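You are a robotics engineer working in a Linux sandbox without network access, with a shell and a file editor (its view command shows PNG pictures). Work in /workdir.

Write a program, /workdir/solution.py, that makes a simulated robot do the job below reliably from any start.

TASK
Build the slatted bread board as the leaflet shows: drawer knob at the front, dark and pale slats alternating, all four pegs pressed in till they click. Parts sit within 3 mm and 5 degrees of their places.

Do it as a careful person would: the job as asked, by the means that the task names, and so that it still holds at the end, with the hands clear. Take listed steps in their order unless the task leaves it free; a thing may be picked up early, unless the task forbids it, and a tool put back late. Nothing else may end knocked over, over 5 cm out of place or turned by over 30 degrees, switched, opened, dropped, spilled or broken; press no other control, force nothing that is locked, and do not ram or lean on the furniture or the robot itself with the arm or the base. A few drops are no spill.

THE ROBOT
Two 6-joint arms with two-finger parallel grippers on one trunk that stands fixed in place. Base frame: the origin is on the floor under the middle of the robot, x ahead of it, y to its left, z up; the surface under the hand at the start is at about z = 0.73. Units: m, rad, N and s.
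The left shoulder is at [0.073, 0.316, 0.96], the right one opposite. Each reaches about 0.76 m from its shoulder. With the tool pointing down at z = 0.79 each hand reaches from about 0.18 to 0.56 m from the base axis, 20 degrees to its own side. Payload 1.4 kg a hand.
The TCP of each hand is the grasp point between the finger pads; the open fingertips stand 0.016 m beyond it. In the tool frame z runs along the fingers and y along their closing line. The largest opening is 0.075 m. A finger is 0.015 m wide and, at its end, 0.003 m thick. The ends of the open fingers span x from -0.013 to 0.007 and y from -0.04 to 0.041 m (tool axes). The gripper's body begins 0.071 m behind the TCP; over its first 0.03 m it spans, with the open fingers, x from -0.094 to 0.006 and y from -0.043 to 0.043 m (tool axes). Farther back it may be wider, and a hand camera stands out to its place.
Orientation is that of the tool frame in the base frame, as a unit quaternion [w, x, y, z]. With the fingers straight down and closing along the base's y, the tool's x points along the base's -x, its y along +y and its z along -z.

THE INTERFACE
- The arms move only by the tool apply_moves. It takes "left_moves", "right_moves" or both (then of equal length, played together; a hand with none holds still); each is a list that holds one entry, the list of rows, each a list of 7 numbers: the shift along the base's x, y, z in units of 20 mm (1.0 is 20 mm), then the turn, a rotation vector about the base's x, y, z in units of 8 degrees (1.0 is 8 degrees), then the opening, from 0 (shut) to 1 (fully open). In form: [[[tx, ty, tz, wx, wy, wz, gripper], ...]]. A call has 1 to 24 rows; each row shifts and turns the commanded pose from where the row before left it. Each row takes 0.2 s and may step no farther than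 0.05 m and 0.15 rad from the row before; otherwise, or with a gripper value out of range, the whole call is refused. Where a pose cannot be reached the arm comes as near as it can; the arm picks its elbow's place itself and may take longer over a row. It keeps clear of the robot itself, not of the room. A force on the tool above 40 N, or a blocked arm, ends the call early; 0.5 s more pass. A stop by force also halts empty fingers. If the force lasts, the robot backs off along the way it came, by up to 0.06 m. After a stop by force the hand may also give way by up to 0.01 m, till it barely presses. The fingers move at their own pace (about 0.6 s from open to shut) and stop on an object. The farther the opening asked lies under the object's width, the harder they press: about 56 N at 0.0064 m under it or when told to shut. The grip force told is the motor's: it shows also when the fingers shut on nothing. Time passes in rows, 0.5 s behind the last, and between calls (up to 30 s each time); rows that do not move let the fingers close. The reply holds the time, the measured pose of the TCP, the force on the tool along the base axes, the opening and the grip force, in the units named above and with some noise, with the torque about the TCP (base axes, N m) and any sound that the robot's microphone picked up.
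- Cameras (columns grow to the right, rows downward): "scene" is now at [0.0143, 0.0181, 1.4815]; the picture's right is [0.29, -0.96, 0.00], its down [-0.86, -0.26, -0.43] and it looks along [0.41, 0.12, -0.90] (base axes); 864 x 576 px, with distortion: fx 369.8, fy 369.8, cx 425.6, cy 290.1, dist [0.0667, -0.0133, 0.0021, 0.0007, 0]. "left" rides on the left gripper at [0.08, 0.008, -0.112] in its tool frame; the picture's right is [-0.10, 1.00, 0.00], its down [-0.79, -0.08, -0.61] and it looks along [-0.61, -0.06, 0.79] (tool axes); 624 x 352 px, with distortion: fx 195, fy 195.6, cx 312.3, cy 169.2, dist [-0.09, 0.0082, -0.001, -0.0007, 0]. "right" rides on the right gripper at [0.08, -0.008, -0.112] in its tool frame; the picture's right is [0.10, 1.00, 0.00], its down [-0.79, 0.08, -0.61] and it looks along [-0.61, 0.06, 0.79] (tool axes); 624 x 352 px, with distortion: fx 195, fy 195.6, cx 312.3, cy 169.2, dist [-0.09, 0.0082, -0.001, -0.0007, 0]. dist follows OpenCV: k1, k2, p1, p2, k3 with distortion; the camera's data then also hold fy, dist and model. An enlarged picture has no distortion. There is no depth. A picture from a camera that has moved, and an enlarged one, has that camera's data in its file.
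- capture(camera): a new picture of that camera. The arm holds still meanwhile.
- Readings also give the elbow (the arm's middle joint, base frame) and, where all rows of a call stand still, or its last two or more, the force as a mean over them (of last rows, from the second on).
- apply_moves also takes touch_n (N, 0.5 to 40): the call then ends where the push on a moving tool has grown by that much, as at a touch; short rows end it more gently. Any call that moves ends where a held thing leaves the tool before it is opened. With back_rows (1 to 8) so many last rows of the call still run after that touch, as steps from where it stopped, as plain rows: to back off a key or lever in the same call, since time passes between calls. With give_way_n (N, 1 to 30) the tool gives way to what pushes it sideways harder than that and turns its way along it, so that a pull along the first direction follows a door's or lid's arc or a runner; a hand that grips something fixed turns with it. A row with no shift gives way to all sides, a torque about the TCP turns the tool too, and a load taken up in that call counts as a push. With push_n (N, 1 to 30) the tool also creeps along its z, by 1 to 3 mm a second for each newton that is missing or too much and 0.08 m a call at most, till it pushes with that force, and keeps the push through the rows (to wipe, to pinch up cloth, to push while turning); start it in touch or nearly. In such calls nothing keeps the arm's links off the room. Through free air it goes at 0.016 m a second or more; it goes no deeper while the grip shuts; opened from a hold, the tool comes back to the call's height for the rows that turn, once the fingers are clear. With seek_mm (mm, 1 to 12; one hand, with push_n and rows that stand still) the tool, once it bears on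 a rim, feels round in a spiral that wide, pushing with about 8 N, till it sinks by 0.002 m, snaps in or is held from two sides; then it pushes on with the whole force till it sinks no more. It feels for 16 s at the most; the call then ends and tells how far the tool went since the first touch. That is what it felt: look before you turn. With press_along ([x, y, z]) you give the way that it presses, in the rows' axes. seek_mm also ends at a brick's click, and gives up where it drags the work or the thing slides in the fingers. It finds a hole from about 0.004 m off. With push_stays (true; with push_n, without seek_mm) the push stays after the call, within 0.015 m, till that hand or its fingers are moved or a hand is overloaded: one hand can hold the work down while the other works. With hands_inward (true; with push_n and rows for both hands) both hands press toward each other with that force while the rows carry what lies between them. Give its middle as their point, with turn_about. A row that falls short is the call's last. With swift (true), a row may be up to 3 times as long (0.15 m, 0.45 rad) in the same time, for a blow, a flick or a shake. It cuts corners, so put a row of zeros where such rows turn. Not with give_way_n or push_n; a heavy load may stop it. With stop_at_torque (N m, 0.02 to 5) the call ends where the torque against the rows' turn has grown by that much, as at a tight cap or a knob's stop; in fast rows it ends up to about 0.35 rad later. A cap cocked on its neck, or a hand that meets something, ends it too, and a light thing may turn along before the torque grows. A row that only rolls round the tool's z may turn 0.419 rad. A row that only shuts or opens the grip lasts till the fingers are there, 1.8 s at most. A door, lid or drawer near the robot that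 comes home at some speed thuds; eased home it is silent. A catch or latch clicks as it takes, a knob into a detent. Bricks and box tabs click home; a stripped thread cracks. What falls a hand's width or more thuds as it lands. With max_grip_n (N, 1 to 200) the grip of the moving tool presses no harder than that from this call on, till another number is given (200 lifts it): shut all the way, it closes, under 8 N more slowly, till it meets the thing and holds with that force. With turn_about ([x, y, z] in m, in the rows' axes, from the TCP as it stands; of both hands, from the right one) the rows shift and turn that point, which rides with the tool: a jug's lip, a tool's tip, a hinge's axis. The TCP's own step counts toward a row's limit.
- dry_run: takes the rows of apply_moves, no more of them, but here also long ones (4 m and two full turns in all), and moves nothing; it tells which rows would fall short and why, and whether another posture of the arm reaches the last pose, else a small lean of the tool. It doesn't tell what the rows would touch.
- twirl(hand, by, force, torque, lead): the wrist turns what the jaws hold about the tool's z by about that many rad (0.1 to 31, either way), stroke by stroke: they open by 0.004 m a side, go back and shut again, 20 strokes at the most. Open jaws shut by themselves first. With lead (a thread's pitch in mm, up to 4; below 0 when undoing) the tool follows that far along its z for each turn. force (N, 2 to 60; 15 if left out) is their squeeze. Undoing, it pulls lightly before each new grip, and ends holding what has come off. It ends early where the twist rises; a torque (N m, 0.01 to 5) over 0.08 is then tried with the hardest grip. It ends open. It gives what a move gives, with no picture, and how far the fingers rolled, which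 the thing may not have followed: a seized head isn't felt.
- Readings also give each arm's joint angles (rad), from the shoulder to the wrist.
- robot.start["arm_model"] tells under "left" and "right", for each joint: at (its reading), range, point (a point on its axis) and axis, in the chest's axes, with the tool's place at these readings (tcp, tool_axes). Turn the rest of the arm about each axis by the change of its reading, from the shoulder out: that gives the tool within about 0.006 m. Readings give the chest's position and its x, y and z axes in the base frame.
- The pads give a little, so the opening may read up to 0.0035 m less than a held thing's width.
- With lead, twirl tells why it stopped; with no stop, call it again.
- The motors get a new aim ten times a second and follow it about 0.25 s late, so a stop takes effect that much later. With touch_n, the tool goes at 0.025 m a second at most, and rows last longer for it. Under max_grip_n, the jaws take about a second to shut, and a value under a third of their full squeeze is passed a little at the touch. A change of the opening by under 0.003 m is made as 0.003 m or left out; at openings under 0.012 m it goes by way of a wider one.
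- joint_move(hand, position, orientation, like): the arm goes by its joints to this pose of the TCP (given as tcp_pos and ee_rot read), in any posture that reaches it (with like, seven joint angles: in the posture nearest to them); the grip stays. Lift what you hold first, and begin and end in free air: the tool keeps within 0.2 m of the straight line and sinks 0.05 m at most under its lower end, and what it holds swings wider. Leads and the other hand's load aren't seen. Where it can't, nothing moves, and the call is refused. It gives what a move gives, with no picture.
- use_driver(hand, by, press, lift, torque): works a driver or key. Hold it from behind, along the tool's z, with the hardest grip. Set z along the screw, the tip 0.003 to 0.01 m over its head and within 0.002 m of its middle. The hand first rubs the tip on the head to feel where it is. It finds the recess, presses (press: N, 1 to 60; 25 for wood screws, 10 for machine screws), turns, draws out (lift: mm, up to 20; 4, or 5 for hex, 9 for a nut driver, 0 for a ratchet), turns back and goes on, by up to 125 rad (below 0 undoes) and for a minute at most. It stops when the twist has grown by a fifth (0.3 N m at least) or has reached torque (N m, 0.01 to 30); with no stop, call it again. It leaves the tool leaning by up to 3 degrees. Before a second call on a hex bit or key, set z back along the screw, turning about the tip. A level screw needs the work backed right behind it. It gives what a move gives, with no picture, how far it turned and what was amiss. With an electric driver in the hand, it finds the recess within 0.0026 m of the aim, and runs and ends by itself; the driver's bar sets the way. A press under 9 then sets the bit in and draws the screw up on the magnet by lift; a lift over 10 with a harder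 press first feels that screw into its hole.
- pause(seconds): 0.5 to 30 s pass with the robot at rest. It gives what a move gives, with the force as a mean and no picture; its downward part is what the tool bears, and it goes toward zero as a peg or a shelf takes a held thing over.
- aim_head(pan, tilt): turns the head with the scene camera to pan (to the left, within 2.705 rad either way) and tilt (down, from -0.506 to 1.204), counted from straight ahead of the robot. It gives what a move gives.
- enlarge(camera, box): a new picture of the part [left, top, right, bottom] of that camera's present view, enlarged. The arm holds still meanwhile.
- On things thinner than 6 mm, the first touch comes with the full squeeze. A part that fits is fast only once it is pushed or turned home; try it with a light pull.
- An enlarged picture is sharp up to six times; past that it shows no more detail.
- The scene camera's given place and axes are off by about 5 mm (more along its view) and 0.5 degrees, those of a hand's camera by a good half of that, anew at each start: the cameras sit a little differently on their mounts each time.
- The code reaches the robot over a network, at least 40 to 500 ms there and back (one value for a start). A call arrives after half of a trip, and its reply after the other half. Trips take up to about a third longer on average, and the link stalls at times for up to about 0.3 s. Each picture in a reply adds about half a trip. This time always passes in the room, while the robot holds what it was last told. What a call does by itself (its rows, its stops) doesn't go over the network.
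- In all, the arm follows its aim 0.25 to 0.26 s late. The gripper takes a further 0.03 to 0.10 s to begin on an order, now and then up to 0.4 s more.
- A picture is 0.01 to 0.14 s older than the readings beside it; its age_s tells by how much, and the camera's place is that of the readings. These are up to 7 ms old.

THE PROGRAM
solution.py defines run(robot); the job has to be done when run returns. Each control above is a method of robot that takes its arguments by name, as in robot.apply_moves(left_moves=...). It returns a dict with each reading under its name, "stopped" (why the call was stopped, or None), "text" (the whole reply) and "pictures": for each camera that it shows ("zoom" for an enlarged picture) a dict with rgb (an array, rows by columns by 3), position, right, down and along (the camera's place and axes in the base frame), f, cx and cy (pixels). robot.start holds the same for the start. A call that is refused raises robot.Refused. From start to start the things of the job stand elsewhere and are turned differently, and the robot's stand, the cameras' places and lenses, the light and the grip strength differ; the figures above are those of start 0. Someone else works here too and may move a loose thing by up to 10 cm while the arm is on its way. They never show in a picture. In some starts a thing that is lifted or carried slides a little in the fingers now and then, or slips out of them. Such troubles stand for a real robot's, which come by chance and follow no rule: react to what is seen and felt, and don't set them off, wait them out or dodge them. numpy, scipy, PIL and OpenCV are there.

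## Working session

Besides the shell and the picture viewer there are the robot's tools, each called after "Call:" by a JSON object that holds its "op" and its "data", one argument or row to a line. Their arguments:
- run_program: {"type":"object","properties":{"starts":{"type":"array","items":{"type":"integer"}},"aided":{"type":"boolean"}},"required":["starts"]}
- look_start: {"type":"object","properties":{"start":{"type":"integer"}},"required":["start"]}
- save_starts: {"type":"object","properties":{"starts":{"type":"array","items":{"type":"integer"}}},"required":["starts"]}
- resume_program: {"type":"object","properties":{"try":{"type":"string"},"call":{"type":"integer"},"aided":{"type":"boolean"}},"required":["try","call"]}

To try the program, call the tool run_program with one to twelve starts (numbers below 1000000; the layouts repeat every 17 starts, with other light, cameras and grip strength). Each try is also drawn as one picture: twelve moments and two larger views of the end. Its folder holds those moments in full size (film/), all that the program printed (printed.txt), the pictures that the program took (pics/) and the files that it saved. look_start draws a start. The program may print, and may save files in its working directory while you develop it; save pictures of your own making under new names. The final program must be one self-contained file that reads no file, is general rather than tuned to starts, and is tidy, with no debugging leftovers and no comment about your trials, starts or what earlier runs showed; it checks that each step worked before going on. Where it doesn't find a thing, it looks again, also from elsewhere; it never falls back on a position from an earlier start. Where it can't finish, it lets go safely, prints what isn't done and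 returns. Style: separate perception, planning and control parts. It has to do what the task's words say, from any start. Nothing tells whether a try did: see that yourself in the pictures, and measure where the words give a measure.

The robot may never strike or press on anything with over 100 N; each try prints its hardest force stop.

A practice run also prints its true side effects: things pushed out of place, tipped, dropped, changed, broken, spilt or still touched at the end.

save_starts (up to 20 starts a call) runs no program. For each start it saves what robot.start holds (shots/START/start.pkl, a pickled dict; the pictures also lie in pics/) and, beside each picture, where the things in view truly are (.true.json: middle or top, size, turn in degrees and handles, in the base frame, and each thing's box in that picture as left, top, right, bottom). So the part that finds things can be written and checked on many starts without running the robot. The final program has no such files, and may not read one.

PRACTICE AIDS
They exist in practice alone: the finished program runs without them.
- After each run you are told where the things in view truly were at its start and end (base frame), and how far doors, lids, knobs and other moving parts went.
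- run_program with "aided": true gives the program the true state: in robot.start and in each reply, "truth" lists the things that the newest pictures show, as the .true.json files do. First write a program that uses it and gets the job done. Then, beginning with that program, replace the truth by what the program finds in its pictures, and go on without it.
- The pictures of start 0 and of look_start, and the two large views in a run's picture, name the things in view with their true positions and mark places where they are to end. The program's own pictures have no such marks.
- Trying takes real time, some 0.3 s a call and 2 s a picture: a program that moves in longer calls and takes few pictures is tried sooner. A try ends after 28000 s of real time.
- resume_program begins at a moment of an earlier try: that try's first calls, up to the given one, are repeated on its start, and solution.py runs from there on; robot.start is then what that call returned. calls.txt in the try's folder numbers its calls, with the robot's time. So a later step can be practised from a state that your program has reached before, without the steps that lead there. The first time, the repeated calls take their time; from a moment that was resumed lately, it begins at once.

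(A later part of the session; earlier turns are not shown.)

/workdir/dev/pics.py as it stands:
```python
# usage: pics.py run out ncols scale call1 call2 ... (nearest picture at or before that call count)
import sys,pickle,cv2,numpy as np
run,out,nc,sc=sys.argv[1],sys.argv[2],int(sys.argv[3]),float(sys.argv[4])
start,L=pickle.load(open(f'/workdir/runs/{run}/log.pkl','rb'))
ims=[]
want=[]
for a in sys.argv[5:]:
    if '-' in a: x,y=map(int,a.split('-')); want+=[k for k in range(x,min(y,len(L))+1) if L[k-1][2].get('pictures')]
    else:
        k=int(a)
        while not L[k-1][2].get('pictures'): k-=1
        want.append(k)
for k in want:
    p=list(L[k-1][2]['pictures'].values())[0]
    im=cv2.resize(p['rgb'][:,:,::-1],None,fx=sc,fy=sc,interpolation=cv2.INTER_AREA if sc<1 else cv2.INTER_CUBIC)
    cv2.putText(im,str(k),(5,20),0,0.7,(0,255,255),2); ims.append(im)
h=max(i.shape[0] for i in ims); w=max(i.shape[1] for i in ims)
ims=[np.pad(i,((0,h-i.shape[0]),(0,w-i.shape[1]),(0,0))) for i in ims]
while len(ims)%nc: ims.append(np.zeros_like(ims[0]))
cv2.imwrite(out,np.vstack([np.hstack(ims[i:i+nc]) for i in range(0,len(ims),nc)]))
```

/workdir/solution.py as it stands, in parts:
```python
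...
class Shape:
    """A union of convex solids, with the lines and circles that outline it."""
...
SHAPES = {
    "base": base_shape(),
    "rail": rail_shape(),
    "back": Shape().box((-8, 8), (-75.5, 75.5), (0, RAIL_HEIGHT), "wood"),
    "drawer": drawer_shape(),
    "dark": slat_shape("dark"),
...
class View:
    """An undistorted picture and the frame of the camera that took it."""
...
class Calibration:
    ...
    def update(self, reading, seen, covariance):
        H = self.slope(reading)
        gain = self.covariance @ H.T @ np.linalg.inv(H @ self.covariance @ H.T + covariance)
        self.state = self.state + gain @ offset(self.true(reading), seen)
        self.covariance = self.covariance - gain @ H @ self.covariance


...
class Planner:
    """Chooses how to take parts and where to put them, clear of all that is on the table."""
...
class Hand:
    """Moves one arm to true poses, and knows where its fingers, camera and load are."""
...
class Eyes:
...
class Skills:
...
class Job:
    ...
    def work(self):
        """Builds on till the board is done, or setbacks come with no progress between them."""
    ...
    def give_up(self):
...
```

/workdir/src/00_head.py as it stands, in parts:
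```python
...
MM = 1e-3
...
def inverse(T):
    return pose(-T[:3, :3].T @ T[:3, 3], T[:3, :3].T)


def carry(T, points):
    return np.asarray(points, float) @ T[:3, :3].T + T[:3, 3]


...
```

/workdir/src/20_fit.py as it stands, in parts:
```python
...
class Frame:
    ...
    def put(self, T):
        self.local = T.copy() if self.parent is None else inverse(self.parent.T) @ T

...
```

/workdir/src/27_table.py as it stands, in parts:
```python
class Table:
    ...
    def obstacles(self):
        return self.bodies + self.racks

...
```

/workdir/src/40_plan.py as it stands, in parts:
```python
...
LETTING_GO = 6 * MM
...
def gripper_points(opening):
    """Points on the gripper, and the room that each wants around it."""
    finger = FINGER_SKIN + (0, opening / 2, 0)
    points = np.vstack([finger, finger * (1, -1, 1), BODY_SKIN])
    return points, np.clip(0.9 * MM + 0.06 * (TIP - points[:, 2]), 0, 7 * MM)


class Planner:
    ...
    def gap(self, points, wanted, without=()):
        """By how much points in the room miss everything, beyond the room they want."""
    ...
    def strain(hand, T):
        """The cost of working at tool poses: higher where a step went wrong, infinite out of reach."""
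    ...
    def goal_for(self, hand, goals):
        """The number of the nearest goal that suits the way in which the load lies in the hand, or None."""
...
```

```bash
cd /workdir; for s in 9 15; do echo "=== $s"; grep -v -E "^\S+ \S+ (seen|held|felt|look\?)" runs/010_start$s/notes.txt | cut -c1-170; done
```

```text
=== 9
9 7 MOVE right rail right 0.58 0 False w 24.00 p 5.00
21 35 shut 23.60 [ 0.   0.1 -0.2  0.3 -0.2 -0.2]
31 48 aimed [-0.5 -0.7 -1.1 -0.5 -0.  -1. ]
33 49 gate 2.50 [ 0.2 -0.3  0.5  0.2 -0.1  0.8  0.1 -0.3  0.5]
35 53 MOVE left rail left 2.59 0 False w 24.00 p 35.00
48 72 SETBACK something holds the left hand back
54 78 board 0.83 [ 0.5  0.   0.   0.  -0.   0.1]
54 78 check rail 0.77 [ 0.2 -0.3 -0.3]
54 78 MOVE left rail left 2.47 0 False w 24.00 p 25.00
60 90 SETBACK something holds the left hand back
66 96 board 0.83 [ 0. -0.  0.  0. -0.  0.]
66 96 MOVE left rail left 2.91 0 False w 24.00 p 25.00
72 109 shut 23.60 [-0.3 -0.2 -0.8 -0.1 -0.2 -0.1]
82 121 aimed [-0.9 -0.1 -0.4 -0.9 -0.4 -0.8]
84 123 gate 2.50 [-0.5 -0.9  0.6 -0.5 -0.8  0.2 -0.6 -0.8  0.3]
88 130 board 0.77 [ 0.8 -0.4  0.   0.   0.  -0.1]
88 130 check rail 0.75 [0.1 0.3 0.2]
88 130 DRAG left 0.00 [ 20.1 -65.5  -0.   -0.    0.    1.5]
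94 140 shut 23.60 [ 0.1 -0.2 -0.3 -0.1 -0.   0.4]
95 142 slid [-5.2 39.2  0.9  7.6  1.6  0.9]
96 144 slid [4.3 5.4 2.2 8.5 0.6 0.9]
101 152 board 0.74 [ 1.2  1.4  0.   0.  -0.   0.3]
101 152 MOVE back rail left 1.41 0 False w 16.00 p 0.00
107 163 shut 15.30 [-0.2 -0.   1.5  0.2 -0.1  0. ]
116 174 aimed [ 0.5 -0.3 -0.  -0.2 -0.3  0.1]
118 177 gate 27.50 [ 1.3  0.2 28.7  1.7  0.2 28.1  1.5  0.1 28.5]
126 186 aimed [ 0.5 -0.2 -0.4  0.8 -0.1 -0.5]
128 189 gate 27.80 [ 1.4  2.1 27.   0.4  2.1 26.3  1.   1.9 26.7]
134 195 aimed [ 0.4  2.4  4.  -0.4  2.4  5.8]
136 197 gate 2.80 [ 2.4  2.5 16.5  1.6  2.5 18.   2.4  2.9 17.2]
139 207 gate 2.80 [ 2.9  4.4 14.6  2.4  4.3 17.4  3.2  5.1 15.9]
148 217 aimed [ 0.7 -0.  -0.4  0.9  0.  -0.2]
150 220 gate 28.10 [ 0.8  1.9 24.5  0.5  1.9 24.   0.7  1.8 24.3]
156 226 aimed [-0.4  2.3  3.1 -1.   2.4  5.1]
158 228 gate 3.10 [ 1.1  2.4 14.2  0.9  2.4 16.6  1.3  3.  15.1]
161 238 gate 3.10 [ 0.7  2.6 11.8  1.6  2.6 15.6  1.4  3.5 13.2]
170 248 aimed [ 0.2  0.2 -1.5  0.2  0.3 -1.1]
172 251 gate 28.40 [ 2.1  2.1 25.4  2.1  2.1 25.3  2.2  2.1 25.4]
178 257 aimed [1.  3.3 1.8 0.9 3.4 4.2]
180 258 gate 3.40 [ 1.7  2.4 14.2  1.8  2.4 15.8  1.9  2.8 14.7]
183 268 gate 3.40 [ 1.   2.1 11.2  1.3  2.2 13.3  1.1  2.7 12. ]
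184 271 SETBACK the back didn't go in
197 288 board 0.77 [-0.4 -0.8 -0.   0.  -0.  -0.3]
197 288 MOVE back rail left 0.79 0 False w 16.00 p 10.00
204 300 shut 15.20 [-0.2 -0.3 -0.6 -0.1 -0.   0.2]
213 311 aimed [-0.2 -0.4 -0.   0.4 -0.3 -0.3]
215 314 gate 27.50 [ 2.1  1.3 32.3  1.8  1.3 30.8  1.9  0.8 31.6]
221 322 aimed [ 0.2 -0.  -0.3 -0.5 -0.  -0. ]
223 324 gate 27.80 [ 1.4  1.5 31.3  1.5  1.5 30.8  1.5  1.4 31. ]
231 333 aimed [-0.6  0.2 -0.6 -0.4  0.3 -0.4]
233 336 gate 28.10 [ 0.4  1.  33.8  0.8  1.  33.6  0.6  0.9 33.7]
242 345 aimed [-0.3 -0.1 -1.6 -0.5  0.  -0.8]
244 348 gate 28.40 [ 2.3  4.6 31.5  2.   4.7 31.5  2.2  4.7 31.5]
245 350 SETBACK the back didn't go in
246 352 SETBACK there is no place for the back
246 352 SETBACK there is no place for the back
=== 15
9 7 MOVE right rail right 6.30 0 True w 24.00 p 0.00
21 34 shut 23.60 [-0.3  0.1 -0.7 -0.1 -0.   0. ]
30 47 MOVE right rail right 0.00 0 False w 24.00 p 0.00
38 60 shut 23.60 [ 0.   0.2  0.5  0.2  0.1 -0. ]
47 72 aimed [ 1.   0.6 -0.4  0.9  0.2 -1.6]
49 74 gate 2.50 [ 1.3  0.1  0.5  1.3 -0.1 -0.3  1.5  0.1  0.4]
51 77 MOVE left rail left 1.41 0 False w 24.00 p 15.00
64 97 shut 23.60 [0.4 0.7 1.7 0.1 0.  0. ]
74 108 aimed [-0.7 -0.  -0.7 -0.6  1.  -0.5]
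76 110 gate 2.50 [ 0.4 -0.4  0.5  0.4 -0.   0.4  0.4 -0.   0.4]
80 117 board 0.74 [ 0. -0.  0.  0.  0. -0.]
80 117 check rail 0.80 [-0.3  0.2  0.3]
80 117 check rail 0.71 [-0.2  0.3  0.3]
80 117 DRAG left 0.00 [  7.5 -64.7  -0.   -0.   -0.    2.2]
86 126 shut 23.60 [ 0.2  0.9 -0.8 -0.3 -0.1  0.1]
87 129 slid [ 2.9 35.   3.3  6.6 -0.1  1.1]
88 130 slid [ 4.8  5.1  5.1  7.6 -1.1  0. ]
93 139 board 0.75 [ 0.3  1.2  0.   0.  -0.   0.5]
93 139 MOVE back rail left 1.86 0 False w 16.00 p 20.00
99 147 shut 15.20 [ 0.3 -0.2 -0.1 -0.1  0.1  0. ]
109 161 aimed [-0.3 -0.2  0.2  0.1 -0.2  0.2]
111 164 gate 27.50 [ 1.8 -0.5 30.   1.3 -0.5 31.5  1.4 -0.9 30.8]
117 171 aimed [-0.5 -0.1 -0.1  0.1 -0.1  0.5]
119 174 gate 27.80 [ 2.7  2.9 28.9  2.7  2.9 29.9  2.7  2.7 29.4]
127 181 aimed [0.9 0.3 0.4 0.6 0.3 0.1]
129 184 gate 28.10 [ 1.8  2.1 28.1  2.1  2.1 29.5  2.   1.8 28.9]
137 192 aimed [ 0.1  0.1 -0.9 -0.4  0.  -0.8]
139 194 gate 28.40 [ 3.2  3.9 27.   3.2  3.9 27.7  3.3  3.8 27.4]
143 198 SETBACK something holds the left hand back
144 200 SETBACK there is no place for the back
145 202 SETBACK there is no place for the back
146 204 SETBACK there is no place for the back
```

```bash
cd /workdir; for s in 11 14; do echo "=== $s"; grep -v -E "^\S+ \S+ (seen|held|felt|look\?|check|aimed|shut)" runs/010_start$s/notes.txt | cut -c1-150; done
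```

```text
=== 11
9 8 MOVE right rail right 6.19 0 True w 24.00 p 0.00
29 46 MOVE left rail left 0.95 0 False w 24.00 p 10.00
53 77 gate 2.50 [ 0.6 -0.3  0.3  0.6  0.   0.4  0.6 -0.   0.4]
55 80 MOVE right rail right 6.24 0 True w 24.00 p 0.00
65 100 STOP stopped in row 22 (right hand): the held thing left the tool; the commanded pose is now th
65 100 SETBACK the rail slipped out of the fingers
71 107 board 0.76 [ 0.1 -0.   0.  -0.   0.  -0.1]
71 107 gone rail [  0.1 377. ] [397.7 -56.4 782.7]
71 107 found rail [397.4 -75.6 761.1] 34.46 [-0.  -0.  57.3]
71 107 MOVE right rail right 0.00 0 False w 24.00 p 0.00
89 142 gate 2.50 [ 1.4 -0.1  1.1  1.4 -0.2  1.2  1.4 -0.1  1.1]
93 149 board 0.75 [ 0.7  0.2  0.  -0.   0.   0.2]
93 149 DRAG right 0.00 [ 10.3 -60.4  -0.1  -0.   -0.    3.3]
100 160 slid [-8.  42.1  5.7  7.9  1.5 -1.9]
101 162 slid [-3.1  1.8  6.   8.2  2.2  0.2]
106 170 board 0.77 [-1.8  2.7  0.   0.   0.  -1.6]
106 170 MOVE back rail left 4.71 0 False w 16.00 p 35.00
114 180 SETBACK no clear way for the left hand
126 198 board 0.74 [-0.3  0.3 -0.   0.   0.  -0. ]
126 198 MOVE back rail left 3.34 0 False w 16.00 p 30.00
141 221 gate 27.50 [ 2.8 -6.2 31.5  2.  -6.1 35.3  2.3 -7.2 34.7]
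151 232 gate 27.80 [ 1.9 -3.9 30.7  1.5 -3.8 33.8  1.6 -4.7 33.2]
161 242 gate 28.10 [ 4.3  1.6 25.9  4.1  1.5 26.9  4.3  1.3 26.7]
169 250 gate 3.10 [ 2.6 -1.   9.2  2.8 -1.  10.1  2.8 -1.3  9.9]
172 260 gate 3.10 [0.7 0.1 2.4 0.9 0.1 2.6 0.9 0.  2.5]
176 268 board 0.75 [ 0.4 -0.6  0.   0.   0.  -0.1]
176 268 MOVE drawer right 0.04 0 False w 6.00 p 0.00
182 277 SETBACK the fingers missed the drawer
189 284 board 0.78 [-0.9  0.2 -0.  -0.   0.   0.1]
189 284 MOVE drawer right 0.36 0 False w 6.00 p 0.00
195 295 SETBACK the fingers missed the drawer
202 302 board 0.77 [ 0. -0. -0. -0.  0.  0.]
202 302 MOVE drawer right 0.71 0 False w 6.00 p 10.00
211 319 STOP stopped in row 19 (right hand): the held thing left the tool; the commanded pose is now th
211 319 SETBACK the drawer slipped out of the fingers
217 323 board 0.78 [-0.1  0.  -0.  -0.   0.  -0. ]
217 323 gone drawer [  0.1 514. ] [ 329.  -242.2  811.2]
217 323 found drawer [ 318.5 -269.8  755. ] -164.29 [ 0.  -0.  57.3]
217 323 MOVE drawer right 0.04 0 False w 6.00 p 0.00
236 352 gate 26.00 [-3.6 -2.2 18.7 -3.8 -2.2 18.1 -3.8 -2.2 18.1]
244 359 gate 4.00 [-0.6 -0.5  3.1 -0.9 -0.5  3.3 -0.6 -0.   4.6]
255 373 gate 26.30 [-3.3 -4.5 19.1 -3.7 -4.5 19.2 -3.7 -3.8 18.7]
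263 379 gate 4.30 [-0.3  0.5  1.5 -0.2  0.5  1.5  0.1  0.3  2.7]
267 387 board 0.82 [-0.1  0.2  0.  -0.  -0.  -0.3]
267 387 MOVE dark slat 7 left 2.02 0 False w 12.00 p 25.00
284 416 gate 2.30 [ 0.7 -2.1  0.   0.2 -2.1 -0.1  0.2 -2.1 -0. ]
286 419 MOVE dark slat 5 left 0.82 0 False w 12.00 p 10.00
304 446 gate 2.30 [-0.1 -2.2  0.6  0.3 -2.2  1.3 -0.  -2.1  0.7]
306 449 MOVE dark slat 3 left 0.05 0 False w 12.00 p 0.00
325 476 gate 2.30 [-0.1 -1.8  0.2 -0.2 -1.8  0.3 -0.1 -1.8  0.2]
327 479 MOVE dark slat 1 left 0.04 0 False w 12.00 p 0.00
345 506 gate 2.30 [-0.4 -0.7 -0.7 -0.5 -0.7 -0.4 -0.3 -0.7 -0.6]
349 514 board 0.86 [-0.5 -0.8 -0.  -0.  -0.  -0. ]
349 514 MOVE pale slat 6 left 1.34 0 False w 12.00 p 15.00
368 544 gate 2.30 [ 0.4 -0.8 -0.5  0.7 -0.8 -0.7  0.5 -0.9 -0.5]
370 546 MOVE pale slat 4 left 0.36 0 False w 12.00 p 0.00
389 573 gate 2.30 [-0.5 -0.6 -0.6 -0.5 -0.5 -0.3 -0.6 -0.5 -0.5]
391 576 MOVE pale slat 2 left 0.04 0 False w 12.00 p 0.00
407 602 gate 2.30 [-0.3  0.3  0.9 -0.2  0.3  1.  -0.3  0.3  0.9]
411 610 board 0.92 [-0.  -0.5  0.   0.   0.  -0. ]
411 610 MOVE right keeper right 0.00 0 False w 24.00 p 0.00
428 632 gate 4.00 [-0.5  0.1  1.  -0.5  0.1  0.8 -0.5  0.1  0.9]
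430 635 MOVE left keeper right 0.82 0 False w 24.00 p 10.00
447 656 gate 4.00 [-0.1 -0.3  1.1 -0.1 -0.3  0.9 -0.1 -0.2  1.1]
451 662 board 0.91 [-0.3 -0.3 -0.   0.   0.   0. ]
451 662 MOVE back right peg right 0.28 0 False w 16.00 p 20.00
467 687 gate 23.20 [-0.2  1.  18.7]
473 693 gate 14.00 [-0.3  0.8 16.4]
476 702 gate 14.00 [-0.1 -0.4 17.2]
486 717 gate 23.50 [ 1.  -0.9 19.1]
493 723 gate 14.30 [-0.6 -1.3 18.6]
496 733 gate 14.30 [ 1.4 -0.3 18. ]
506 747 gate 23.80 [-0.4 -2.2 20.2]
514 754 gate 14.60 [-0.3 -1.5 17.8]
517 764 gate 14.60 [ 0.3 -0.9 17.4]
527 779 gate 24.10 [ 0.5  0.4 18.9]
532 784 gate 14.90 [ 1.3 -1.4 16.7]
535 793 gate 14.90 [ 1.9 -0.7 16.4]
536 796 SETBACK the peg didn't go in
536 796 SETBACK there is no place for the peg
536 796 SETBACK there is no place for the peg
536 796 SETBACK there is no place for the peg
=== 14
9 8 MOVE right rail right 7.15 0 True w 24.00 p 0.00
29 52 MOVE right rail left 0.60 0 False w 24.00 p 5.00
54 90 gate 2.50 [0.4 0.1 0.6 0.4 0.3 0.1 0.5 0.  0.7]
56 93 MOVE left rail left 0.46 0 False w 24.00 p 5.00
73 114 gate 2.50 [-0.9 -0.5  1.1 -0.9 -0.2  1.5 -0.8 -0.2  1.5]
77 122 board 0.82 [ 0.1 -0.5  0.   0.  -0.   0. ]
77 122 DRAG left 0.00 [ -7.2 -61.9  -0.   -0.   -0.    2.7]
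84 136 slid [ 6.5 39.4  5.9  7.4 -1.5  1.3]
85 137 slid [ 1.6  3.3  5.5  7.9 -1.5  0.5]
90 146 board 0.79 [ 0.5  2.3  0.   0.  -0.   0.8]
90 146 MOVE back rail left 1.00 0 False w 16.00 p 5.00
109 178 gate 27.50 [-0.2  0.7 23.4  0.1  0.7 22.9 -0.   0.8 23.1]
117 187 gate 2.50 [-0.6  0.5  0.9 -0.3  0.5  1.1 -0.6  0.4  1. ]
121 195 board 0.79 [ 1.3 -0.7  0.   0.  -0.  -0.1]
121 195 MOVE drawer right 0.37 0 False w 6.00 p 0.00
139 222 gate 26.00 [-1.8 -2.4 20.4 -1.8 -2.4 21.2 -1.8 -2.1 20.7]
147 231 gate 4.00 [-1.6  0.8  2.8 -1.3  0.8  3.1 -1.2  0.4  3.5]
151 239 board 0.63 [-0.4 -1.3  0.   0.  -0.   0.4]
151 239 SETBACK a part isn't in its place
155 239 board 0.81 [ 0.4 -0.1  0.   0.  -0.  -0. ]
155 239 SLIDE drawer [-0.9  1.9 -0.  -0.   0.  -0.4]
162 254 slid [-0.5  1.9 -0.2  0.2  0.1 -0.2]
163 255 slid [-0.7  1.7  0.2  0.5  0.1 -0. ]
164 256 slid [-0.6  1.2  0.6  0.7  0.3 -0. ]
165 257 slid [-0.7  1.   0.7  0.7  0.4 -0. ]
170 265 board 0.75 [ 0.1 -0.2  0.   0.  -0.  -0.1]
170 265 MOVE dark slat 7 left 0.08 0 False w 12.00 p 0.00
188 298 gate 2.30 [-2.6  1.8  8.  -2.8  1.8  7.7 -2.8  1.8  7.8]
199 314 gate 2.60 [-2.3  2.8  7.9 -2.5  2.8  7.3 -2.5  2.8  7.3]
209 331 gate 2.90 [-1.1 -0.2  5.6 -1.3 -0.2  5.7 -1.3 -0.2  5.7]
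219 347 gate 3.20 [ 0.1 -0.6 -1.2  0.2 -0.7 -0.9  0.3 -0.7 -1. ]
221 351 MOVE dark slat 5 left 0.04 0 False w 12.00 p 0.00
243 389 gate 2.30 [-0.1 -0.9 -1.3  0.  -0.9 -1.5  0.  -0.9 -1.5]
245 393 MOVE dark slat 3 left 0.04 0 False w 12.00 p 0.00
266 431 gate 2.30 [-0.7  0.2 -0.4 -0.8  0.2 -0.1 -0.8  0.2 -0.2]
268 434 MOVE dark slat 1 left 0.04 0 False w 12.00 p 0.00
288 471 gate 2.30 [-0.9  0.4 -0.7 -1.2  0.4 -0.4 -1.1  0.4 -0.5]
292 480 board 0.82 [ 0.1 -0.4  0.   0.   0.  -0.1]
292 480 MOVE pale slat 6 left 0.04 0 False w 12.00 p 0.00
311 514 gate 2.30 [-0.4  0.3  2.7 -1.3  0.3  3.5 -1.2  0.2  3.3]
320 530 gate 2.60 [-1.5  0.9  6.2 -1.3  0.9  4.9 -1.4  1.   5.2]
330 547 gate 2.90 [-0.4  3.6  6.  -0.1  3.6  4.5 -0.2  3.7  4.9]
339 564 gate 3.20 [1.9 2.9 6.7 1.2 2.9 5.6 1.4 3.  5.9]
340 566 SETBACK the pale didn't go in
352 584 board 0.87 [ 0.5 -0.1  0.   0.   0.  -0.1]
352 584 gone pale [  0.6 179. ] [231.9  82.1 736. ]
352 584 found pale [327.6 491.1 751.3] 89.07 [ 7.8  0.  56.8]
352 584 MOVE pale slat 6 left 0.36 0 False w 12.00 p 0.00
354 594 SETBACK the pale isn't where it was
360 599 board 0.90 [-0.2 -0.   0.   0.   0.   0. ]
360 599 MOVE pale slat 6 left 0.36 0 False w 12.00 p 0.00
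379 634 gate 2.30 [ 1.1 -0.5 -1.4  1.2 -0.5 -1.5  1.1 -0.5 -1.4]
381 638 MOVE pale slat 4 left 0.04 0 False w 12.00 p 0.00
389 650 SETBACK the fingers missed the pale
396 656 board 0.91 [ 0.1  0.   0.   0.  -0.   0.1]
396 656 gone pale [  0.5 147. ] [331.  495.9 743.4]
396 656 found pale [339.  490.4 751.7] 88.80 [ 8.1 -0.5 56.7]
396 656 MOVE pale slat 4 left 0.04 0 False w 12.00 p 0.00
415 694 gate 2.30 [-0.8 -0.1 -0.5 -0.8 -0.1  0.4 -0.8 -0.2  0.3]
417 697 MOVE pale slat 2 left 0.36 0 False w 12.00 p 0.00
425 709 SETBACK the fingers missed the pale
432 716 board 0.92 [ 1.3 -0.6  0.   0.   0.  -0.4]
432 716 gone pale [  0.6 148. ] [343.  495.1 743.6]
432 716 found pale [338.8 489.9 751.6] 88.94 [ 8.1 -0.3 56.7]
432 716 MOVE pale slat 2 left 0.71 0 False w 12.00 p 10.00
440 731 SETBACK the fingers missed the pale
447 738 board 0.92 [-0.1  0.   0.   0.   0.  -0. ]
447 738 gone pale [  0.6 153. ] [341.7 494.8 743.7]
447 738 found pale [339.  488.8 753. ] 88.14 [ 8.1 -1.7 56.7]
447 738 MOVE pale slat 2 left 0.71 0 False w 12.00 p 10.00
455 753 SETBACK the fingers missed the pale
462 760 board 0.92 [-0.1  0.   0.   0.   0.  -0. ]
462 760 gone pale [  0.6 150. ] [342.5 494.7 743.6]
462 760 found pale [339.1 489.2 752.2] 88.54 [ 8.1 -1.  56.7]
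462 760 MOVE pale slat 2 left 1.03 0 False w 12.00 p 10.00
470 775 SETBACK the fingers missed the pale
477 782 board 0.92 [-0.  0.  0.  0.  0. -0.]
477 782 gone pale [  0.6 164. ] [341.2 493.5 744.9]
477 782 found pale [339.1 488.3 752.9] 87.95 [ 8.  -2.1 56.7]
477 782 MOVE pale slat 2 left 1.03 0 False w 12.00 p 10.00
485 798 SETBACK the fingers missed the pale
```

```bash
cd /workdir; for s in 16 7; do echo "=== $s"; grep -v -E "^\S+ \S+ (seen|held|felt|look\?|check|aimed|shut)" runs/010_start$s/notes.txt | cut -c1-150; done
```

```text
=== 16
9 8 MOVE right rail left 4.35 0 False w 24.00 p 5.00
17 31 SETBACK a rail has been moved
24 41 board 0.82 [-0.   0.1  0.   0.   0.  -0. ]
24 41 gone rail [  0. 572.] [338.2 -39.2 755. ]
24 41 found rail [344.7 -67.8 755. ] -82.23 [-0.   0.  57.3]
24 41 MOVE right rail right 9.86 0 True w 24.00 p 10.00
45 92 MOVE left rail left 0.03 0 False w 24.00 p 0.00
64 119 gate 2.50 [-0.4 -0.3  0.4 -0.4 -0.4  0.3 -0.5 -0.4  0.3]
66 123 MOVE right rail left 0.00 0 False w 24.00 p 0.00
81 142 gate 2.50 [-0.   0.2  0.4 -0.   0.   0.   0.   0.2  0.4]
85 149 board 0.80 [ 0.1 -0.6  0.   0.   0.   0.1]
85 149 DRAG left 0.00 [ 18.  -51.9  -0.   -0.   -0.    1.2]
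92 161 slid [-4.1 27.9  4.2  4.8  1.4 -2.1]
93 163 slid [ 4.1  2.5  3.3  5.3  0.8 -0.2]
98 170 board 0.79 [-0.6  2.7  0.   0.   0.  -0.8]
98 170 MOVE back rail left 1.45 0 False w 16.00 p 10.00
116 199 gate 27.50 [ 0.1 -6.  28.9  0.4 -6.  31.7  0.3 -6.9 30.2]
127 210 gate 27.80 [ 0.1 -7.7 28.4  0.1 -7.6 31.7  0.1 -8.7 29.9]
137 222 gate 28.10 [-0.5 -0.4 25.3 -0.6 -0.4 24.1 -0.6 -0.1 24.7]
143 227 gate 3.10 [-0.2 -0.2  5.8  0.1 -0.2  7.1 -0.  -0.6  6.4]
146 237 gate 3.10 [-0.6  0.2 -1.1 -0.6  0.2  0.2 -0.6 -0.2 -0.5]
150 244 board 0.84 [ 0.3 -1.2  0.   0.   0.  -0.2]
150 244 MOVE drawer right 0.30 0 False w 6.00 p 0.00
168 268 gate 26.00 [-1.9 -1.7 20.5 -2.5 -1.7 21.7 -2.5 -0.5 21.3]
176 275 gate 4.00 [-0.4 -1.1 -0.1 -0.8 -1.1  0.3 -0.7 -0.4  0.7]
180 283 board 0.74 [-0.  -1.5  0.  -0.   0.   0.3]
180 283 MOVE dark slat 7 left 0.04 0 False w 12.00 p 0.00
200 313 gate 2.30 [ 0.3 -1.1 -1.5 -0.1 -1.1 -2.1 -0.  -1.  -1.9]
202 316 MOVE dark slat 5 left 0.04 0 False w 12.00 p 0.00
223 350 gate 2.30 [-0.7 -0.7 -0.1 -0.6 -0.8  0.1 -0.7 -0.8  0. ]
225 353 MOVE dark slat 3 left 0.04 0 False w 12.00 p 0.00
243 384 gate 2.30 [-0.4 -0.3  0.1 -0.5 -0.3  0.4 -0.6 -0.3  0.3]
245 387 MOVE dark slat 1 left 0.04 0 False w 12.00 p 0.00
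264 419 gate 2.30 [ 0.2 -0.9 -0.6 -0.1 -0.9  0.  -0.  -0.9 -0.1]
268 428 board 0.80 [ 0.6 -0.2  0.   0.   0.  -0. ]
268 428 MOVE pale slat 6 left 0.04 0 False w 12.00 p 0.00
286 457 gate 2.30 [0.8 3.4 7.1 0.4 3.4 5.6 0.5 3.5 5.9]
295 471 gate 2.60 [ 2.1  0.1 11.7  2.2  0.1 10.5  2.2  0.2 10.8]
306 487 gate 2.90 [1.  0.5 4.  1.5 0.5 5.3 1.4 0.4 5. ]
317 504 gate 3.20 [ 0.2 -0.5  1.5  0.2 -0.5  1.1  0.2 -0.4  1.2]
319 507 MOVE pale slat 4 left 0.04 0 False w 12.00 p 0.00
340 541 gate 2.30 [-0.6  0.2 -0.3 -0.7  0.2  0.5 -0.6  0.2  0.3]
342 544 MOVE pale slat 2 left 0.31 0 False w 12.00 p 0.00
362 577 gate 2.30 [-0.3  1.   1.  -0.2  1.   1.6 -0.2  1.   1.6]
366 586 board 0.85 [-0.3 -0.8  0.   0.   0.  -0.1]
366 586 MOVE right keeper right 0.21 0 False w 24.00 p 0.00
383 609 gate 4.00 [-1.7  0.7  6.2 -1.7  0.7  6.3 -1.7  0.7  6.3]
394 620 gate 4.30 [-0.6  3.4  6.  -0.6  3.4  5.6 -0.6  3.4  5.6]
405 630 gate 4.60 [ 0.9 -4.4  4.9  1.  -4.5  5.1  1.  -4.5  5.1]
416 641 gate 4.90 [2.2 3.4 4.9 2.2 2.8 5.5 2.2 2.9 5.4]
417 643 SETBACK the keeper didn't go in
418 644 SETBACK there is no place for the keeper
419 647 SETBACK there is no place for the keeper
419 647 SETBACK there is no place for the keeper
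=== 7
9 8 MOVE right rail right 7.60 0 True w 24.00 p 0.00
29 60 MOVE left rail left 1.88 0 False w 24.00 p 25.00
53 102 gate 2.50 [ 0.7 -1.5  7.9  0.7 -1.8  8.1  0.8 -1.8  8.1]
56 114 gate 2.50 [ 1.7 -1.7  7.5  1.7 -1.7  8.2  1.9 -1.6  8.2]
66 127 gate 2.80 [-0.2  0.1  0.1 -0.1  0.2  0.2 -0.1  0.2  0.2]
68 131 MOVE right rail left 0.61 0 False w 24.00 p 5.00
85 160 gate 2.50 [-1.1  0.   1.3 -1.1  0.2  1.8 -1.2 -0.1  1.3]
89 170 board 0.89 [ 0.8 -0.8  0.   0.  -0.  -0. ]
89 170 DRAG left 0.00 [  13.7 -119.5   -0.    -0.    -0.    -0.2]
96 186 slid [ 1.9 39.9  3.2  7.2 -0.2  0.9]
97 188 slid [ 2.3  3.   3.8  8.  -0.6  0.1]
102 197 board 0.75 [ 0.7  3.5  0.   0.  -0.   0.9]
102 197 MOVE back rail left 4.64 -8 False w 16.00 p 10.00
118 231 gate 27.50 [-0.5 -0.7 23.4 -0.5 -0.7 23.  -0.5 -0.6 23.1]
126 242 gate 2.50 [-0.6  0.6 -0.2 -0.7  0.6  0.3 -0.8  0.5  0.1]
130 250 board 0.76 [ 1.  -0.2  0.  -0.  -0.  -0.2]
130 250 MOVE drawer right 0.29 0 False w 6.00 p 0.00
147 281 gate 26.00 [-3.9 -0.2 19.4 -3.8 -0.2 20.  -3.9 -0.1 19.4]
155 291 gate 4.00 [-0.7  1.3 -0.8 -1.   1.3 -1.  -0.7  1.6  0.1]
159 300 board 0.70 [-1.2 -1.5 -0.  -0.  -0.   0.5]
159 300 MOVE dark slat 7 left 0.04 0 False w 12.00 p 0.00
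178 338 gate 2.30 [-3.3 -0.2  9.8 -3.4 -0.2  9.  -3.4 -0.1  9.2]
187 356 gate 2.60 [-0.5 -1.5 -1.5 -0.4 -1.5 -1.2 -0.5 -1.5 -1.3]
189 361 MOVE dark slat 5 left 0.04 0 False w 12.00 p 0.00
208 402 gate 2.30 [-0.  -1.5  1.  -0.4 -1.6  0.3 -0.2 -1.5  0.5]
210 406 MOVE dark slat 3 left 0.04 0 False w 12.00 p 0.00
228 445 gate 2.30 [ 0.3 -0.6  0.7  0.2 -0.6  0.4  0.2 -0.5  0.4]
230 449 MOVE dark slat 1 left 0.48 0 False w 12.00 p 0.00
251 492 gate 2.30 [-0.5 -1.7  0.4 -0.5 -1.7 -0.  -0.4 -1.7  0. ]
255 502 board 0.82 [-0.5 -1.1  0.  -0.   0.  -0.1]
255 502 MOVE pale slat 6 left 0.04 0 False w 12.00 p 0.00
274 541 gate 2.30 [ 0.1 -0.4  0.7 -0.2 -0.4  1.3 -0.1 -0.5  1.1]
276 546 MOVE pale slat 4 left 0.04 0 False w 12.00 p 0.00
296 588 gate 2.30 [-0.5 -0.1  0.4 -0.7 -0.1  0.6 -0.6 -0.1  0.6]
298 592 MOVE pale slat 2 left 1.92 0 False w 12.00 p 15.00
316 627 gate 2.30 [-1.1  0.3  1.1 -0.7  0.3  0.3 -1.1  0.2  0.9]
320 637 board 0.88 [ 0.5 -0.4  0.   0.   0.  -0.2]
320 637 MOVE right keeper right 0.95 0 False w 24.00 p 0.00
336 666 gate 4.00 [0.2 0.4 0.3 0.2 0.2 0.5 0.2 0.4 0.3]
338 671 MOVE left keeper right 10.84 -8 True w 24.00 p 5.00
346 686 SETBACK there is no place for the keeper
347 690 SETBACK there is no place for the keeper
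348 693 SETBACK there is no place for the keeper
348 693 SETBACK there is no place for the keeper
```

```bash
cd /workdir; cat > dev/snap.py <<'EOF'
# snapshots of the whole job just before chosen methods of a logged run (replayed with the run's own code)
import os,sys,pickle,copy,types
os.environ.setdefault('OMP_NUM_THREADS','1'); os.environ.setdefault('OPENBLAS_NUM_THREADS','1')
run=sys.argv[1]
src=open(f'/workdir/runs/{run}/solution.py').read()
body,tail=src.split('# ======================= development only')
lib=types.ModuleType('lib'); sys.modules['lib']=lib
exec(compile(body,'run','exec'),lib.__dict__)
for line in tail.split('\n'):
    if line.startswith('PATIENCE'): exec(line,lib.__dict__)
class Stop(BaseException): pass
class Replay:
    Refused=KeyError
    def __init__(s): s.start,s.L=pickle.load(open(f'/workdir/runs/{run}/log.pkl','rb')); s.k=0
    def __getattr__(s,name):
        if name.startswith('__'): raise AttributeError(name)
        def call(**kw):
            if s.k>=len(s.L): raise Stop()
            n,_,r=s.L[s.k]; s.k+=1
            if n!=name: print('diverged at',s.k,n,name); raise Stop()
            return r
        return call
    def __deepcopy__(s,memo): return None
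lib.Shape.__deepcopy__=lambda s,memo:s
def view_copy(s,memo):
    v=lib.View.__new__(lib.View); v.__dict__.update(s.__dict__); v.frame=copy.deepcopy(s.frame,memo); v.image=None; return v
lib.View.__deepcopy__=view_copy
def hand_copy(s,memo):
    v=lib.Hand.__new__(lib.Hand); memo[id(s)]=v
    for k,x in s.__dict__.items(): v.__dict__[k]=x if k=='lens' else None if k in('robot','reply') else copy.deepcopy(x,memo)
    return v
lib.Hand.__deepcopy__=hand_copy
r=Replay(); job=lib.Job(r); out=[]
def hook(cls,name):
    f=getattr(cls,name)
    def g(self,*a,**k):
        e=job.eyes
        out.append((r.k,name,copy.deepcopy(dict(table=job.table,hands=job.hands,tiles=e.tiles,scene=e.scene,done=job.done,checked=job.checked,args=a,kw=k,view=getattr(job,'last',None)))))
        return f(self,*a,**k)
    setattr(cls,name,g)
pic=lib.Hand.picture
def picture(s,*a,**k): job.last=pic(s,*a,**k); return job.last
lib.Hand.picture=picture
for cls,names in ((lib.Eyes,'find_part find_load find_depth survey follow_board mind_neighbours'),(lib.Planner,'goal_for move_for route'),(lib.Skills,'way_in pass_gate is_below grip let_go')):
    for n in names.split():
        if hasattr(cls,n): hook(cls,n)
try:
    if not job.work(): job.give_up()
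except Stop: pass
pickle.dump(out,open(f'/workdir/snaps/{run}.pkl','wb')); print(run,len(out),r.k,len(r.L))
EOF
cat > dev/snaplib.py <<'EOF'
from lib import *
import lib,copy,functools
Shape.__deepcopy__=lambda s,memo:s
class Old:
    def __new__(cls,*a): o=object.__new__(cls); o.t=a; return o
class U(pickle.Unpickler):
    def find_class(s,m,n):
        if m=='lib': return lib.__dict__.get(n,Old)
        return super().find_class(m,n)
def lit(v):
    if isinstance(v,View) and v.image is None: v.image=cv2.GaussianBlur(v.rgb.astype(np.float32),(0,0),0.7)
    return v
class Snap: pass
def snaps(run,tag=None,calls=None):
    for k,name,d in U(open(f'/workdir/snaps/{run}.pkl','rb')).load():
        if (tag and name not in tag.split()) or (calls and k not in calls): continue
        s=Snap(); s.__dict__.update(d); s.k,s.tag,s.run=k,name,run
        for v in [s.view,*s.args,*s.tiles]: lit(v)
        for b in s.table.bodies:
            if b.kind in SHAPES: b.shape=SHAPES[b.kind]
        s.eyes=Eyes(None,s.hands,s.table); s.eyes.tiles,s.eyes.scene=s.tiles,s.scene
        s.planner=Planner(s.hands,s.table); s.skills=Skills(s.hands,s.table,s.eyes,s.planner)
        yield s
def snap(run,tag,k): return next(snaps(run,tag,[k]))
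def say(*w): print('  ',*[np.round(x,2) if isinstance(x,(float,np.ndarray,tuple)) else x for x in w])
def label(im,t): cv2.putText(im,t,(5,18),0,0.5,(0,0,0),3); cv2.putText(im,t,(5,18),0,0.5,(0,255,255),1); return im
R10=['010_start%d'%s for s in (1,3,6,7,8,9,11,14,15,16)]
EOF
rm snaps/*; cd dev; time (printf '%s\n' 1 8 15 9 3 6 11 14 16 7 | xargs -P2 -I{} python3 snap.py 010_start{}); ls -la ../snaps
```

```text
Stopped, because the right camera doesn't show what it should. Not done: right rail, left rail, back rail, drawer, dark slat 7, dark slat 5, dark slat 3, dark slat 1, pale slat 6, pale slat 4, pale slat 2, right keeper, left keeper, back right peg, back left peg, front right peg, front left peg, pressing the back right peg, pressing the back left peg, pressing the front right peg, pressing the front left peg.
010_start1 30 45 45
Stopped, because there is no place for the rail. Not done: right rail, left rail, back rail, drawer, dark slat 7, dark slat 5, dark slat 3, dark slat 1, pale slat 6, pale slat 4, pale slat 2, right keeper, left keeper, back right peg, back left peg, front right peg, front left peg, pressing the back right peg, pressing the back left peg, pressing the front right peg, pressing the front left peg.
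010_start8 48 68 68
Stopped, because there is no place for the back. Not done: back rail, drawer, dark slat 7, dark slat 5, dark slat 3, dark slat 1, pale slat 6, pale slat 4, pale slat 2, right keeper, left keeper, back right peg, back left peg, front right peg, front left peg, pressing the back right peg, pressing the back left peg, pressing the front right peg, pressing the front left peg.
010_start15 113 151 151
Stopped, because there is no place for the back. Not done: back rail, drawer, dark slat 7, dark slat 5, dark slat 3, dark slat 1, pale slat 6, pale slat 4, pale slat 2, right keeper, left keeper, back right peg, back left peg, front right peg, front left peg, pressing the back right peg, pressing the back left peg, pressing the front right peg, pressing the front left peg.
010_start9 179 251 251
Stopped, because there is no place for the back. Not done: back rail, drawer, dark slat 7, dark slat 5, dark slat 3, dark slat 1, pale slat 6, pale slat 4, pale slat 2, right keeper, left keeper, back right peg, back left peg, front right peg, front left peg, pressing the back right peg, pressing the back left peg, pressing the front right peg, pressing the front left peg.
010_start3 172 234 234
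Stopped, because there is no place for the peg. Not done: back right peg, back left peg, front right peg, front left peg, pressing the back right peg, pressing the back left peg, pressing the front right peg, pressing the front left peg.
010_start11 439 540 540
Stopped, because the board wasn't found. Not done: back rail, drawer, dark slat 7, dark slat 5, dark slat 3, dark slat 1, pale slat 6, pale slat 4, pale slat 2, right keeper, left keeper, back right peg, back left peg, front right peg, front left peg, pressing the back right peg, pressing the back left peg, pressing the front right peg, pressing the front left peg.
010_start6 74 119 119
Stopped, because the fingers missed the pale. Not done: pale slat 2, right keeper, left keeper, back right peg, back left peg, front right peg, front left peg, pressing the back right peg, pressing the back left peg, pressing the front right peg, pressing the front left peg.
010_start14 354 488 488
Stopped, because there is no place for the keeper. Not done: right keeper, left keeper, back right peg, back left peg, front right peg, front left peg, pressing the back right peg, pressing the back left peg, pressing the front right peg, pressing the front left peg.
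010_start7 283 353 353
Stopped, because there is no place for the keeper. Not done: right keeper, left keeper, back right peg, back left peg, front right peg, front left peg, pressing the back right peg, pressing the back left peg, pressing the front right peg, pressing the front left peg.
010_start16 330 424 424
total 728884
drwxr-xr-x  2 agent agent      4096 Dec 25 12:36 .
drwxr-xr-x 11 agent agent      4096 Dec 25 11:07 ..
-rw-r--r--  1 agent agent  14450996 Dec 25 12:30 010_start1.pkl
-rw-r--r--  1 agent agent 150951426 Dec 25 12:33 010_start11.pkl
-rw-r--r--  1 agent agent 143620454 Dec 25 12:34 010_start14.pkl
-rw-r--r--  1 agent agent  37030149 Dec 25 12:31 010_start15.pkl
-rw-r--r--  1 agent agent 100564724 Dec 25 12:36 010_start16.pkl
-rw-r--r--  1 agent agent  59534200 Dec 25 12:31 010_start3.pkl
-rw-r--r--  1 agent agent  50966353 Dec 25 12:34 010_start6.pkl
-rw-r--r--  1 agent agent  83761689 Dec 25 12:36 010_start7.pkl
-rw-r--r--  1 agent agent  33875244 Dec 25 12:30 010_start8.pkl
-rw-r--r--  1 agent agent  71587652 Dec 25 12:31 010_start9.pkl
real	5m36.311s
user	10m58.191s
sys	0m3.956s
```

```bash
cd /workdir/dev; cat > t35.py <<'EOF'
from snaplib import *
for run in R10:
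    seen=0
    for s in snaps(run,'goal_for'):
        hand,goals=s.args
        if s.planner.goal_for(hand,goals) is not None: continue
        seen+=1
        if seen>2: break
        part=hand.load; grasp=inverse(part.local)
        c=s.planner.strain(hand,goals@grasp)
        G=goals[np.argmin(c)] if len(goals) else None
        print(run,s.k,part.kind,hand.side,len(goals),'finite',np.isfinite(c).sum(),'width',hand.load_width)
        if G is None: continue
        T=G@grasp; pts,w=gripper_points(hand.load_width+LETTING_GO); P=carry(T,pts)
        b=part.local; part.put(G)
        gaps={x.kind:round(s.planner.gap(P,w,[o for o in s.table.obstacles() if o is not x])/MM,1) for x in s.table.obstacles()}
        print('   own',round(s.planner.gap(P,w,[o for o in s.table.obstacles() if o is not part])/MM,1),'table',round(s.planner.gap(P,w,s.table.obstacles())/MM,1),'low over underside',(P[:,2].min()-G[2,3])/MM, 'tcp in part',grasp[:3,3]/MM, 'y',grasp[:3,1],'z',grasp[:3,2])
        part.local=b
EOF
python3 t35.py
```

```text
010_start3 228 back left 640 finite 148 width 0.016
   own -0.1 table 24.5 low over underside 11.114306663231988 tcp in part [  0.53 -20.45  28.28] y [-1.   -0.03 -0.03] z [ 0.01  0.39 -0.92]
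010_start3 229 back left 640 finite 148 width 0.016
   own -0.1 table 24.5 low over underside 11.114306663231988 tcp in part [  0.53 -20.45  28.28] y [-1.   -0.03 -0.03] z [ 0.01  0.39 -0.92]
010_start7 346 keeper right 1 finite 1 width 0.024
   own 1.4 table 8.0 low over underside 0.8772222352655401 tcp in part [ 0.03 33.93 17.03] y [ 1.    0.   -0.02] z [-0.02  0.08 -1.  ]
010_start7 346 keeper right 1372 finite 846 width 0.024
   own 1.4 table 8.0 low over underside 0.8772222352655401 tcp in part [ 0.03 33.93 17.03] y [ 1.    0.   -0.02] z [-0.02  0.08 -1.  ]
010_start8 62 rail right 1 finite 1 width 0.024
   own -0.2 table 20.8 low over underside 7.588831802805784 tcp in part [ -0.12 -43.51  23.9 ] y [-1.  0.  0.] z [ 0.    0.61 -0.79]
010_start8 62 rail right 206 finite 106 width 0.024
   own -0.2 table 6.7 low over underside 7.620332424439491 tcp in part [ -0.12 -43.51  23.9 ] y [-1.  0.  0.] z [ 0.    0.61 -0.79]
010_start9 246 back left 594 finite 220 width 0.016
   own -0.8 table 10.8 low over underside 11.752369511502048 tcp in part [-1.29 -5.78 27.67] y [1.   0.02 0.03] z [ 0.03  0.01 -1.  ]
010_start9 246 back left 594 finite 220 width 0.016
   own -0.8 table 10.8 low over underside 11.752369511502048 tcp in part [-1.29 -5.78 27.67] y [1.   0.02 0.03] z [ 0.03  0.01 -1.  ]
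010_start11 536 peg right 4394 finite 1164 width 0.016
   own -54.1 table -54.1 low over underside -60.438675719151625 tcp in part [-1.84 -6.16 68.89] y [-0.94  0.34 -0.  ] z [ 0.12  0.32 -0.94]
010_start11 536 peg right 4394 finite 1164 width 0.016
   own -54.1 table -54.1 low over underside -60.438675719151625 tcp in part [-1.84 -6.16 68.89] y [-0.94  0.34 -0.  ] z [ 0.12  0.32 -0.94]
010_start15 144 back left 572 finite 171 width 0.016
   own -0.4 table 22.1 low over underside 8.936582506428037 tcp in part [ 1.16 -3.78 26.13] y [-1.   -0.01 -0.04] z [ 0.04  0.24 -0.97]
010_start15 145 back left 572 finite 171 width 0.016
   own -0.4 table 22.1 low over underside 8.936582506428037 tcp in part [ 1.16 -3.78 26.13] y [-1.   -0.01 -0.04] z [ 0.04  0.24 -0.97]
010_start16 418 keeper right 1116 finite 715 width 0.024
   own -3.6 table -3.6 low over underside -2.668815120366208 tcp in part [ -0.65 -34.78  13.12] y [-1.   -0.01  0.  ] z [-0.   -0.05 -1.  ]
010_start16 419 keeper right 1116 finite 715 width 0.024
   own -3.6 table -3.6 low over underside -2.668815120366208 tcp in part [ -0.65 -34.78  13.12] y [-1.   -0.01  0.  ] z [-0.   -0.05 -1.  ]
```

```bash
cd /workdir; sed -n '/MOVE back/,$p' runs/010_start9/notes.txt | head -64 | cut -c1-160; cd dev; python3 pics.py 010_start9 ../tmp/a.png 3 0.62 107-140
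```

```text
101 152 MOVE back rail left 1.41 0 False w 16.00 p 0.00
103 158 seen back 0.85 [ 0.9 48. ] [ 0.7 -0.3  0.   0.   0.  -0.1]
105 160 seen back 1.00 [ 1. 35.] [-0.2  0.1 -0.   0.  -0.   0.3]
107 163 shut 15.30 [-0.2 -0.   1.5  0.2 -0.1  0. ]
109 165 held 1.00 [ 1. 16.] [ 1.2 -0.1 -0.  -0.1  0.3 -0.2]
111 168 seen base 0.85 [  0.8 300. ] [-0.   0.3 -0.   0.   0.  -0.1]
111 168 held 0.48 [ 0.8 18. ] [-1.7  0.1 -0.   0.  -0.2  0.1]
111 168 held 0.84 [ 0.8 19. ] [4.  0.1 0.2 0.1 1.  0.2]
113 170 seen base 0.80 [  0.8 299. ] [ 0.8 -0.5 -0.   0.   0.  -0.1]
113 170 held 0.79 [ 0.8 29. ] [1.  0.1 0.  0.  1.4 0.1]
116 174 aimed [ 0.5 -0.3 -0.  -0.2 -0.3  0.1]
117 177 felt [ 0.1  0.3 28.   1.   0.4 26.6]
118 177 gate 27.50 [ 1.3  0.2 28.7  1.7  0.2 28.1  1.5  0.1 28.5]
121 180 seen base 0.82 [  0.8 328. ] [-0.8  0.9 -0.   0.   0.   0.1]
121 180 held 0.15 [ 0.7 27. ] [ 0.  -0.2  0.1 -0.  -0.2 -0. ]
121 180 held 0.63 [ 0.6 30. ] [ 5.8  0.3 -1.8  0.2  3.7  1. ]
123 182 seen base 0.84 [  0.8 345. ] [-0.1 -0.2 -0.  -0.  -0.   0.1]
123 182 held 0.24 [ 0.7 47. ] [-0.8  0.  -0.1  0.   0.  -0. ]
123 182 held 0.44 [ 0.7 52. ] [ 3.3  0.1 -1.1  0.1  1.3  0.1]
126 186 aimed [ 0.5 -0.2 -0.4  0.8 -0.1 -0.5]
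127 189 felt [-0.   0.1 26.5 -1.   0.1 25.3]
128 189 gate 27.80 [ 1.4  2.1 27.   0.4  2.1 26.3  1.   1.9 26.7]
131 191 seen base 0.84 [  0.8 348. ] [ 1.2 -0.8 -0.   0.   0.  -0.2]
131 191 held 0.74 [ 0.7 42. ] [-0.8  0.3  0.4  0.1 -0.   0. ]
134 195 aimed [ 0.4  2.4  4.  -0.4  2.4  5.8]
135 197 felt [-2.3  4.8  6.  -3.1  4.8  9.5]
136 197 gate 2.80 [ 2.4  2.5 16.5  1.6  2.5 18.   2.4  2.9 17.2]
138 207 felt [-1.   7.1  5.1 -1.3  7.  10.7]
139 207 gate 2.80 [ 2.9  4.4 14.6  2.4  4.3 17.4  3.2  5.1 15.9]
142 211 seen base 0.77 [  0.8 291. ] [-1.   0.7  0.  -0.  -0.   0.1]
142 211 held 0.26 [ 0.6 28. ] [ 0.6 -0.  -0.   0.  -0.4  0.3]
142 211 held 0.89 [ 0.9 18. ] [-7.7 -0.1 -0.7 -0.1 -5.2 -0. ]
145 214 seen base 0.77 [  0.8 273. ] [-0.1 -0.4 -0.   0.   0.  -0. ]
145 214 held 0.65 [ 0.8 40. ] [-0.1 -0.1 -0.  -0.  -0.1 -0.1]
145 214 held 0.73 [ 0.9 40. ] [-0.9 -0.  -1.3  0.  -2.7 -0.2]
148 217 aimed [ 0.7 -0.  -0.4  0.9  0.  -0.2]
149 220 felt [-0.5  0.6 25.  -0.5  0.7 24.4]
150 220 gate 28.10 [ 0.8  1.9 24.5  0.5  1.9 24.   0.7  1.8 24.3]
153 223 seen base 0.79 [  0.8 222. ] [ 0.6 -0.3 -0.   0.   0.  -0.1]
153 223 held 0.97 [ 1. 35.] [ 0.2  0.1  0.1  0.  -0.2  0.1]
156 226 aimed [-0.4  2.3  3.1 -1.   2.4  5.1]
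157 228 felt [-1.3  6.1  6.8 -2.1  6.  11.7]
158 228 gate 3.10 [ 1.1  2.4 14.2  0.9  2.4 16.6  1.3  3.  15.1]
160 238 felt [ 0.4  8.4  5.8  0.   8.3 12.5]
161 238 gate 3.10 [ 0.7  2.6 11.8  1.6  2.6 15.6  1.4  3.5 13.2]
164 242 seen base 0.84 [  0.8 318. ] [-0.9  1.2  0.  -0.  -0.   0.6]
164 242 held 0.48 [ 0.7 23. ] [-0.5  0.2 -0.2  0.1 -0.   0.3]
164 242 held 0.44 [ 0.8 25. ] [-1.4  0.3 -2.3  0.2  1.6  0.7]
167 245 seen base 0.79 [  0.8 265. ] [ 0.1  0.5  0.  -0.  -0.  -0. ]
167 245 held 0.65 [ 0.8 40. ] [ 0.7 -0.1 -0.  -0.  -0.2  0. ]
167 245 held 0.15 [ 0.8 33. ] [ 0.5 -0.2 -1.3 -0.1 -1.8  0.1]
170 248 aimed [ 0.2  0.2 -1.5  0.2  0.3 -1.1]
171 251 felt [-0.2  0.8 24.3  0.2  0.9 24.1]
172 251 gate 28.40 [ 2.1  2.1 25.4  2.1  2.1 25.3  2.2  2.1 25.4]
175 253 seen base 0.79 [  0.8 210. ] [ 0.3 -0.2 -0.  -0.  -0.   0. ]
175 253 held 0.94 [ 0.9 36. ] [-0.4 -0.2  0.2 -0.  -0.4 -0.1]
178 257 aimed [1.  3.3 1.8 0.9 3.4 4.2]
179 258 felt [-0.5  4.2  8.1 -0.6  4.3 10.9]
180 258 gate 3.40 [ 1.7  2.4 14.2  1.8  2.4 15.8  1.9  2.8 14.7]
182 268 felt [-1.5  5.   7.1 -0.8  5.1 11.2]
183 268 gate 3.40 [ 1.   2.1 11.2  1.3  2.2 13.3  1.1  2.7 12. ]
184 271 SETBACK the back didn't go in
187 277 held 0.50 [ 0.5 22. ] [-1.2 -0.2  0.2 -0.1 -0.5 -0. ]
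187 277 held 0.15 [ 0.8 24. ] [ 2.2 -0.5  2.2 -0.4 -6.9 -0.7]
```

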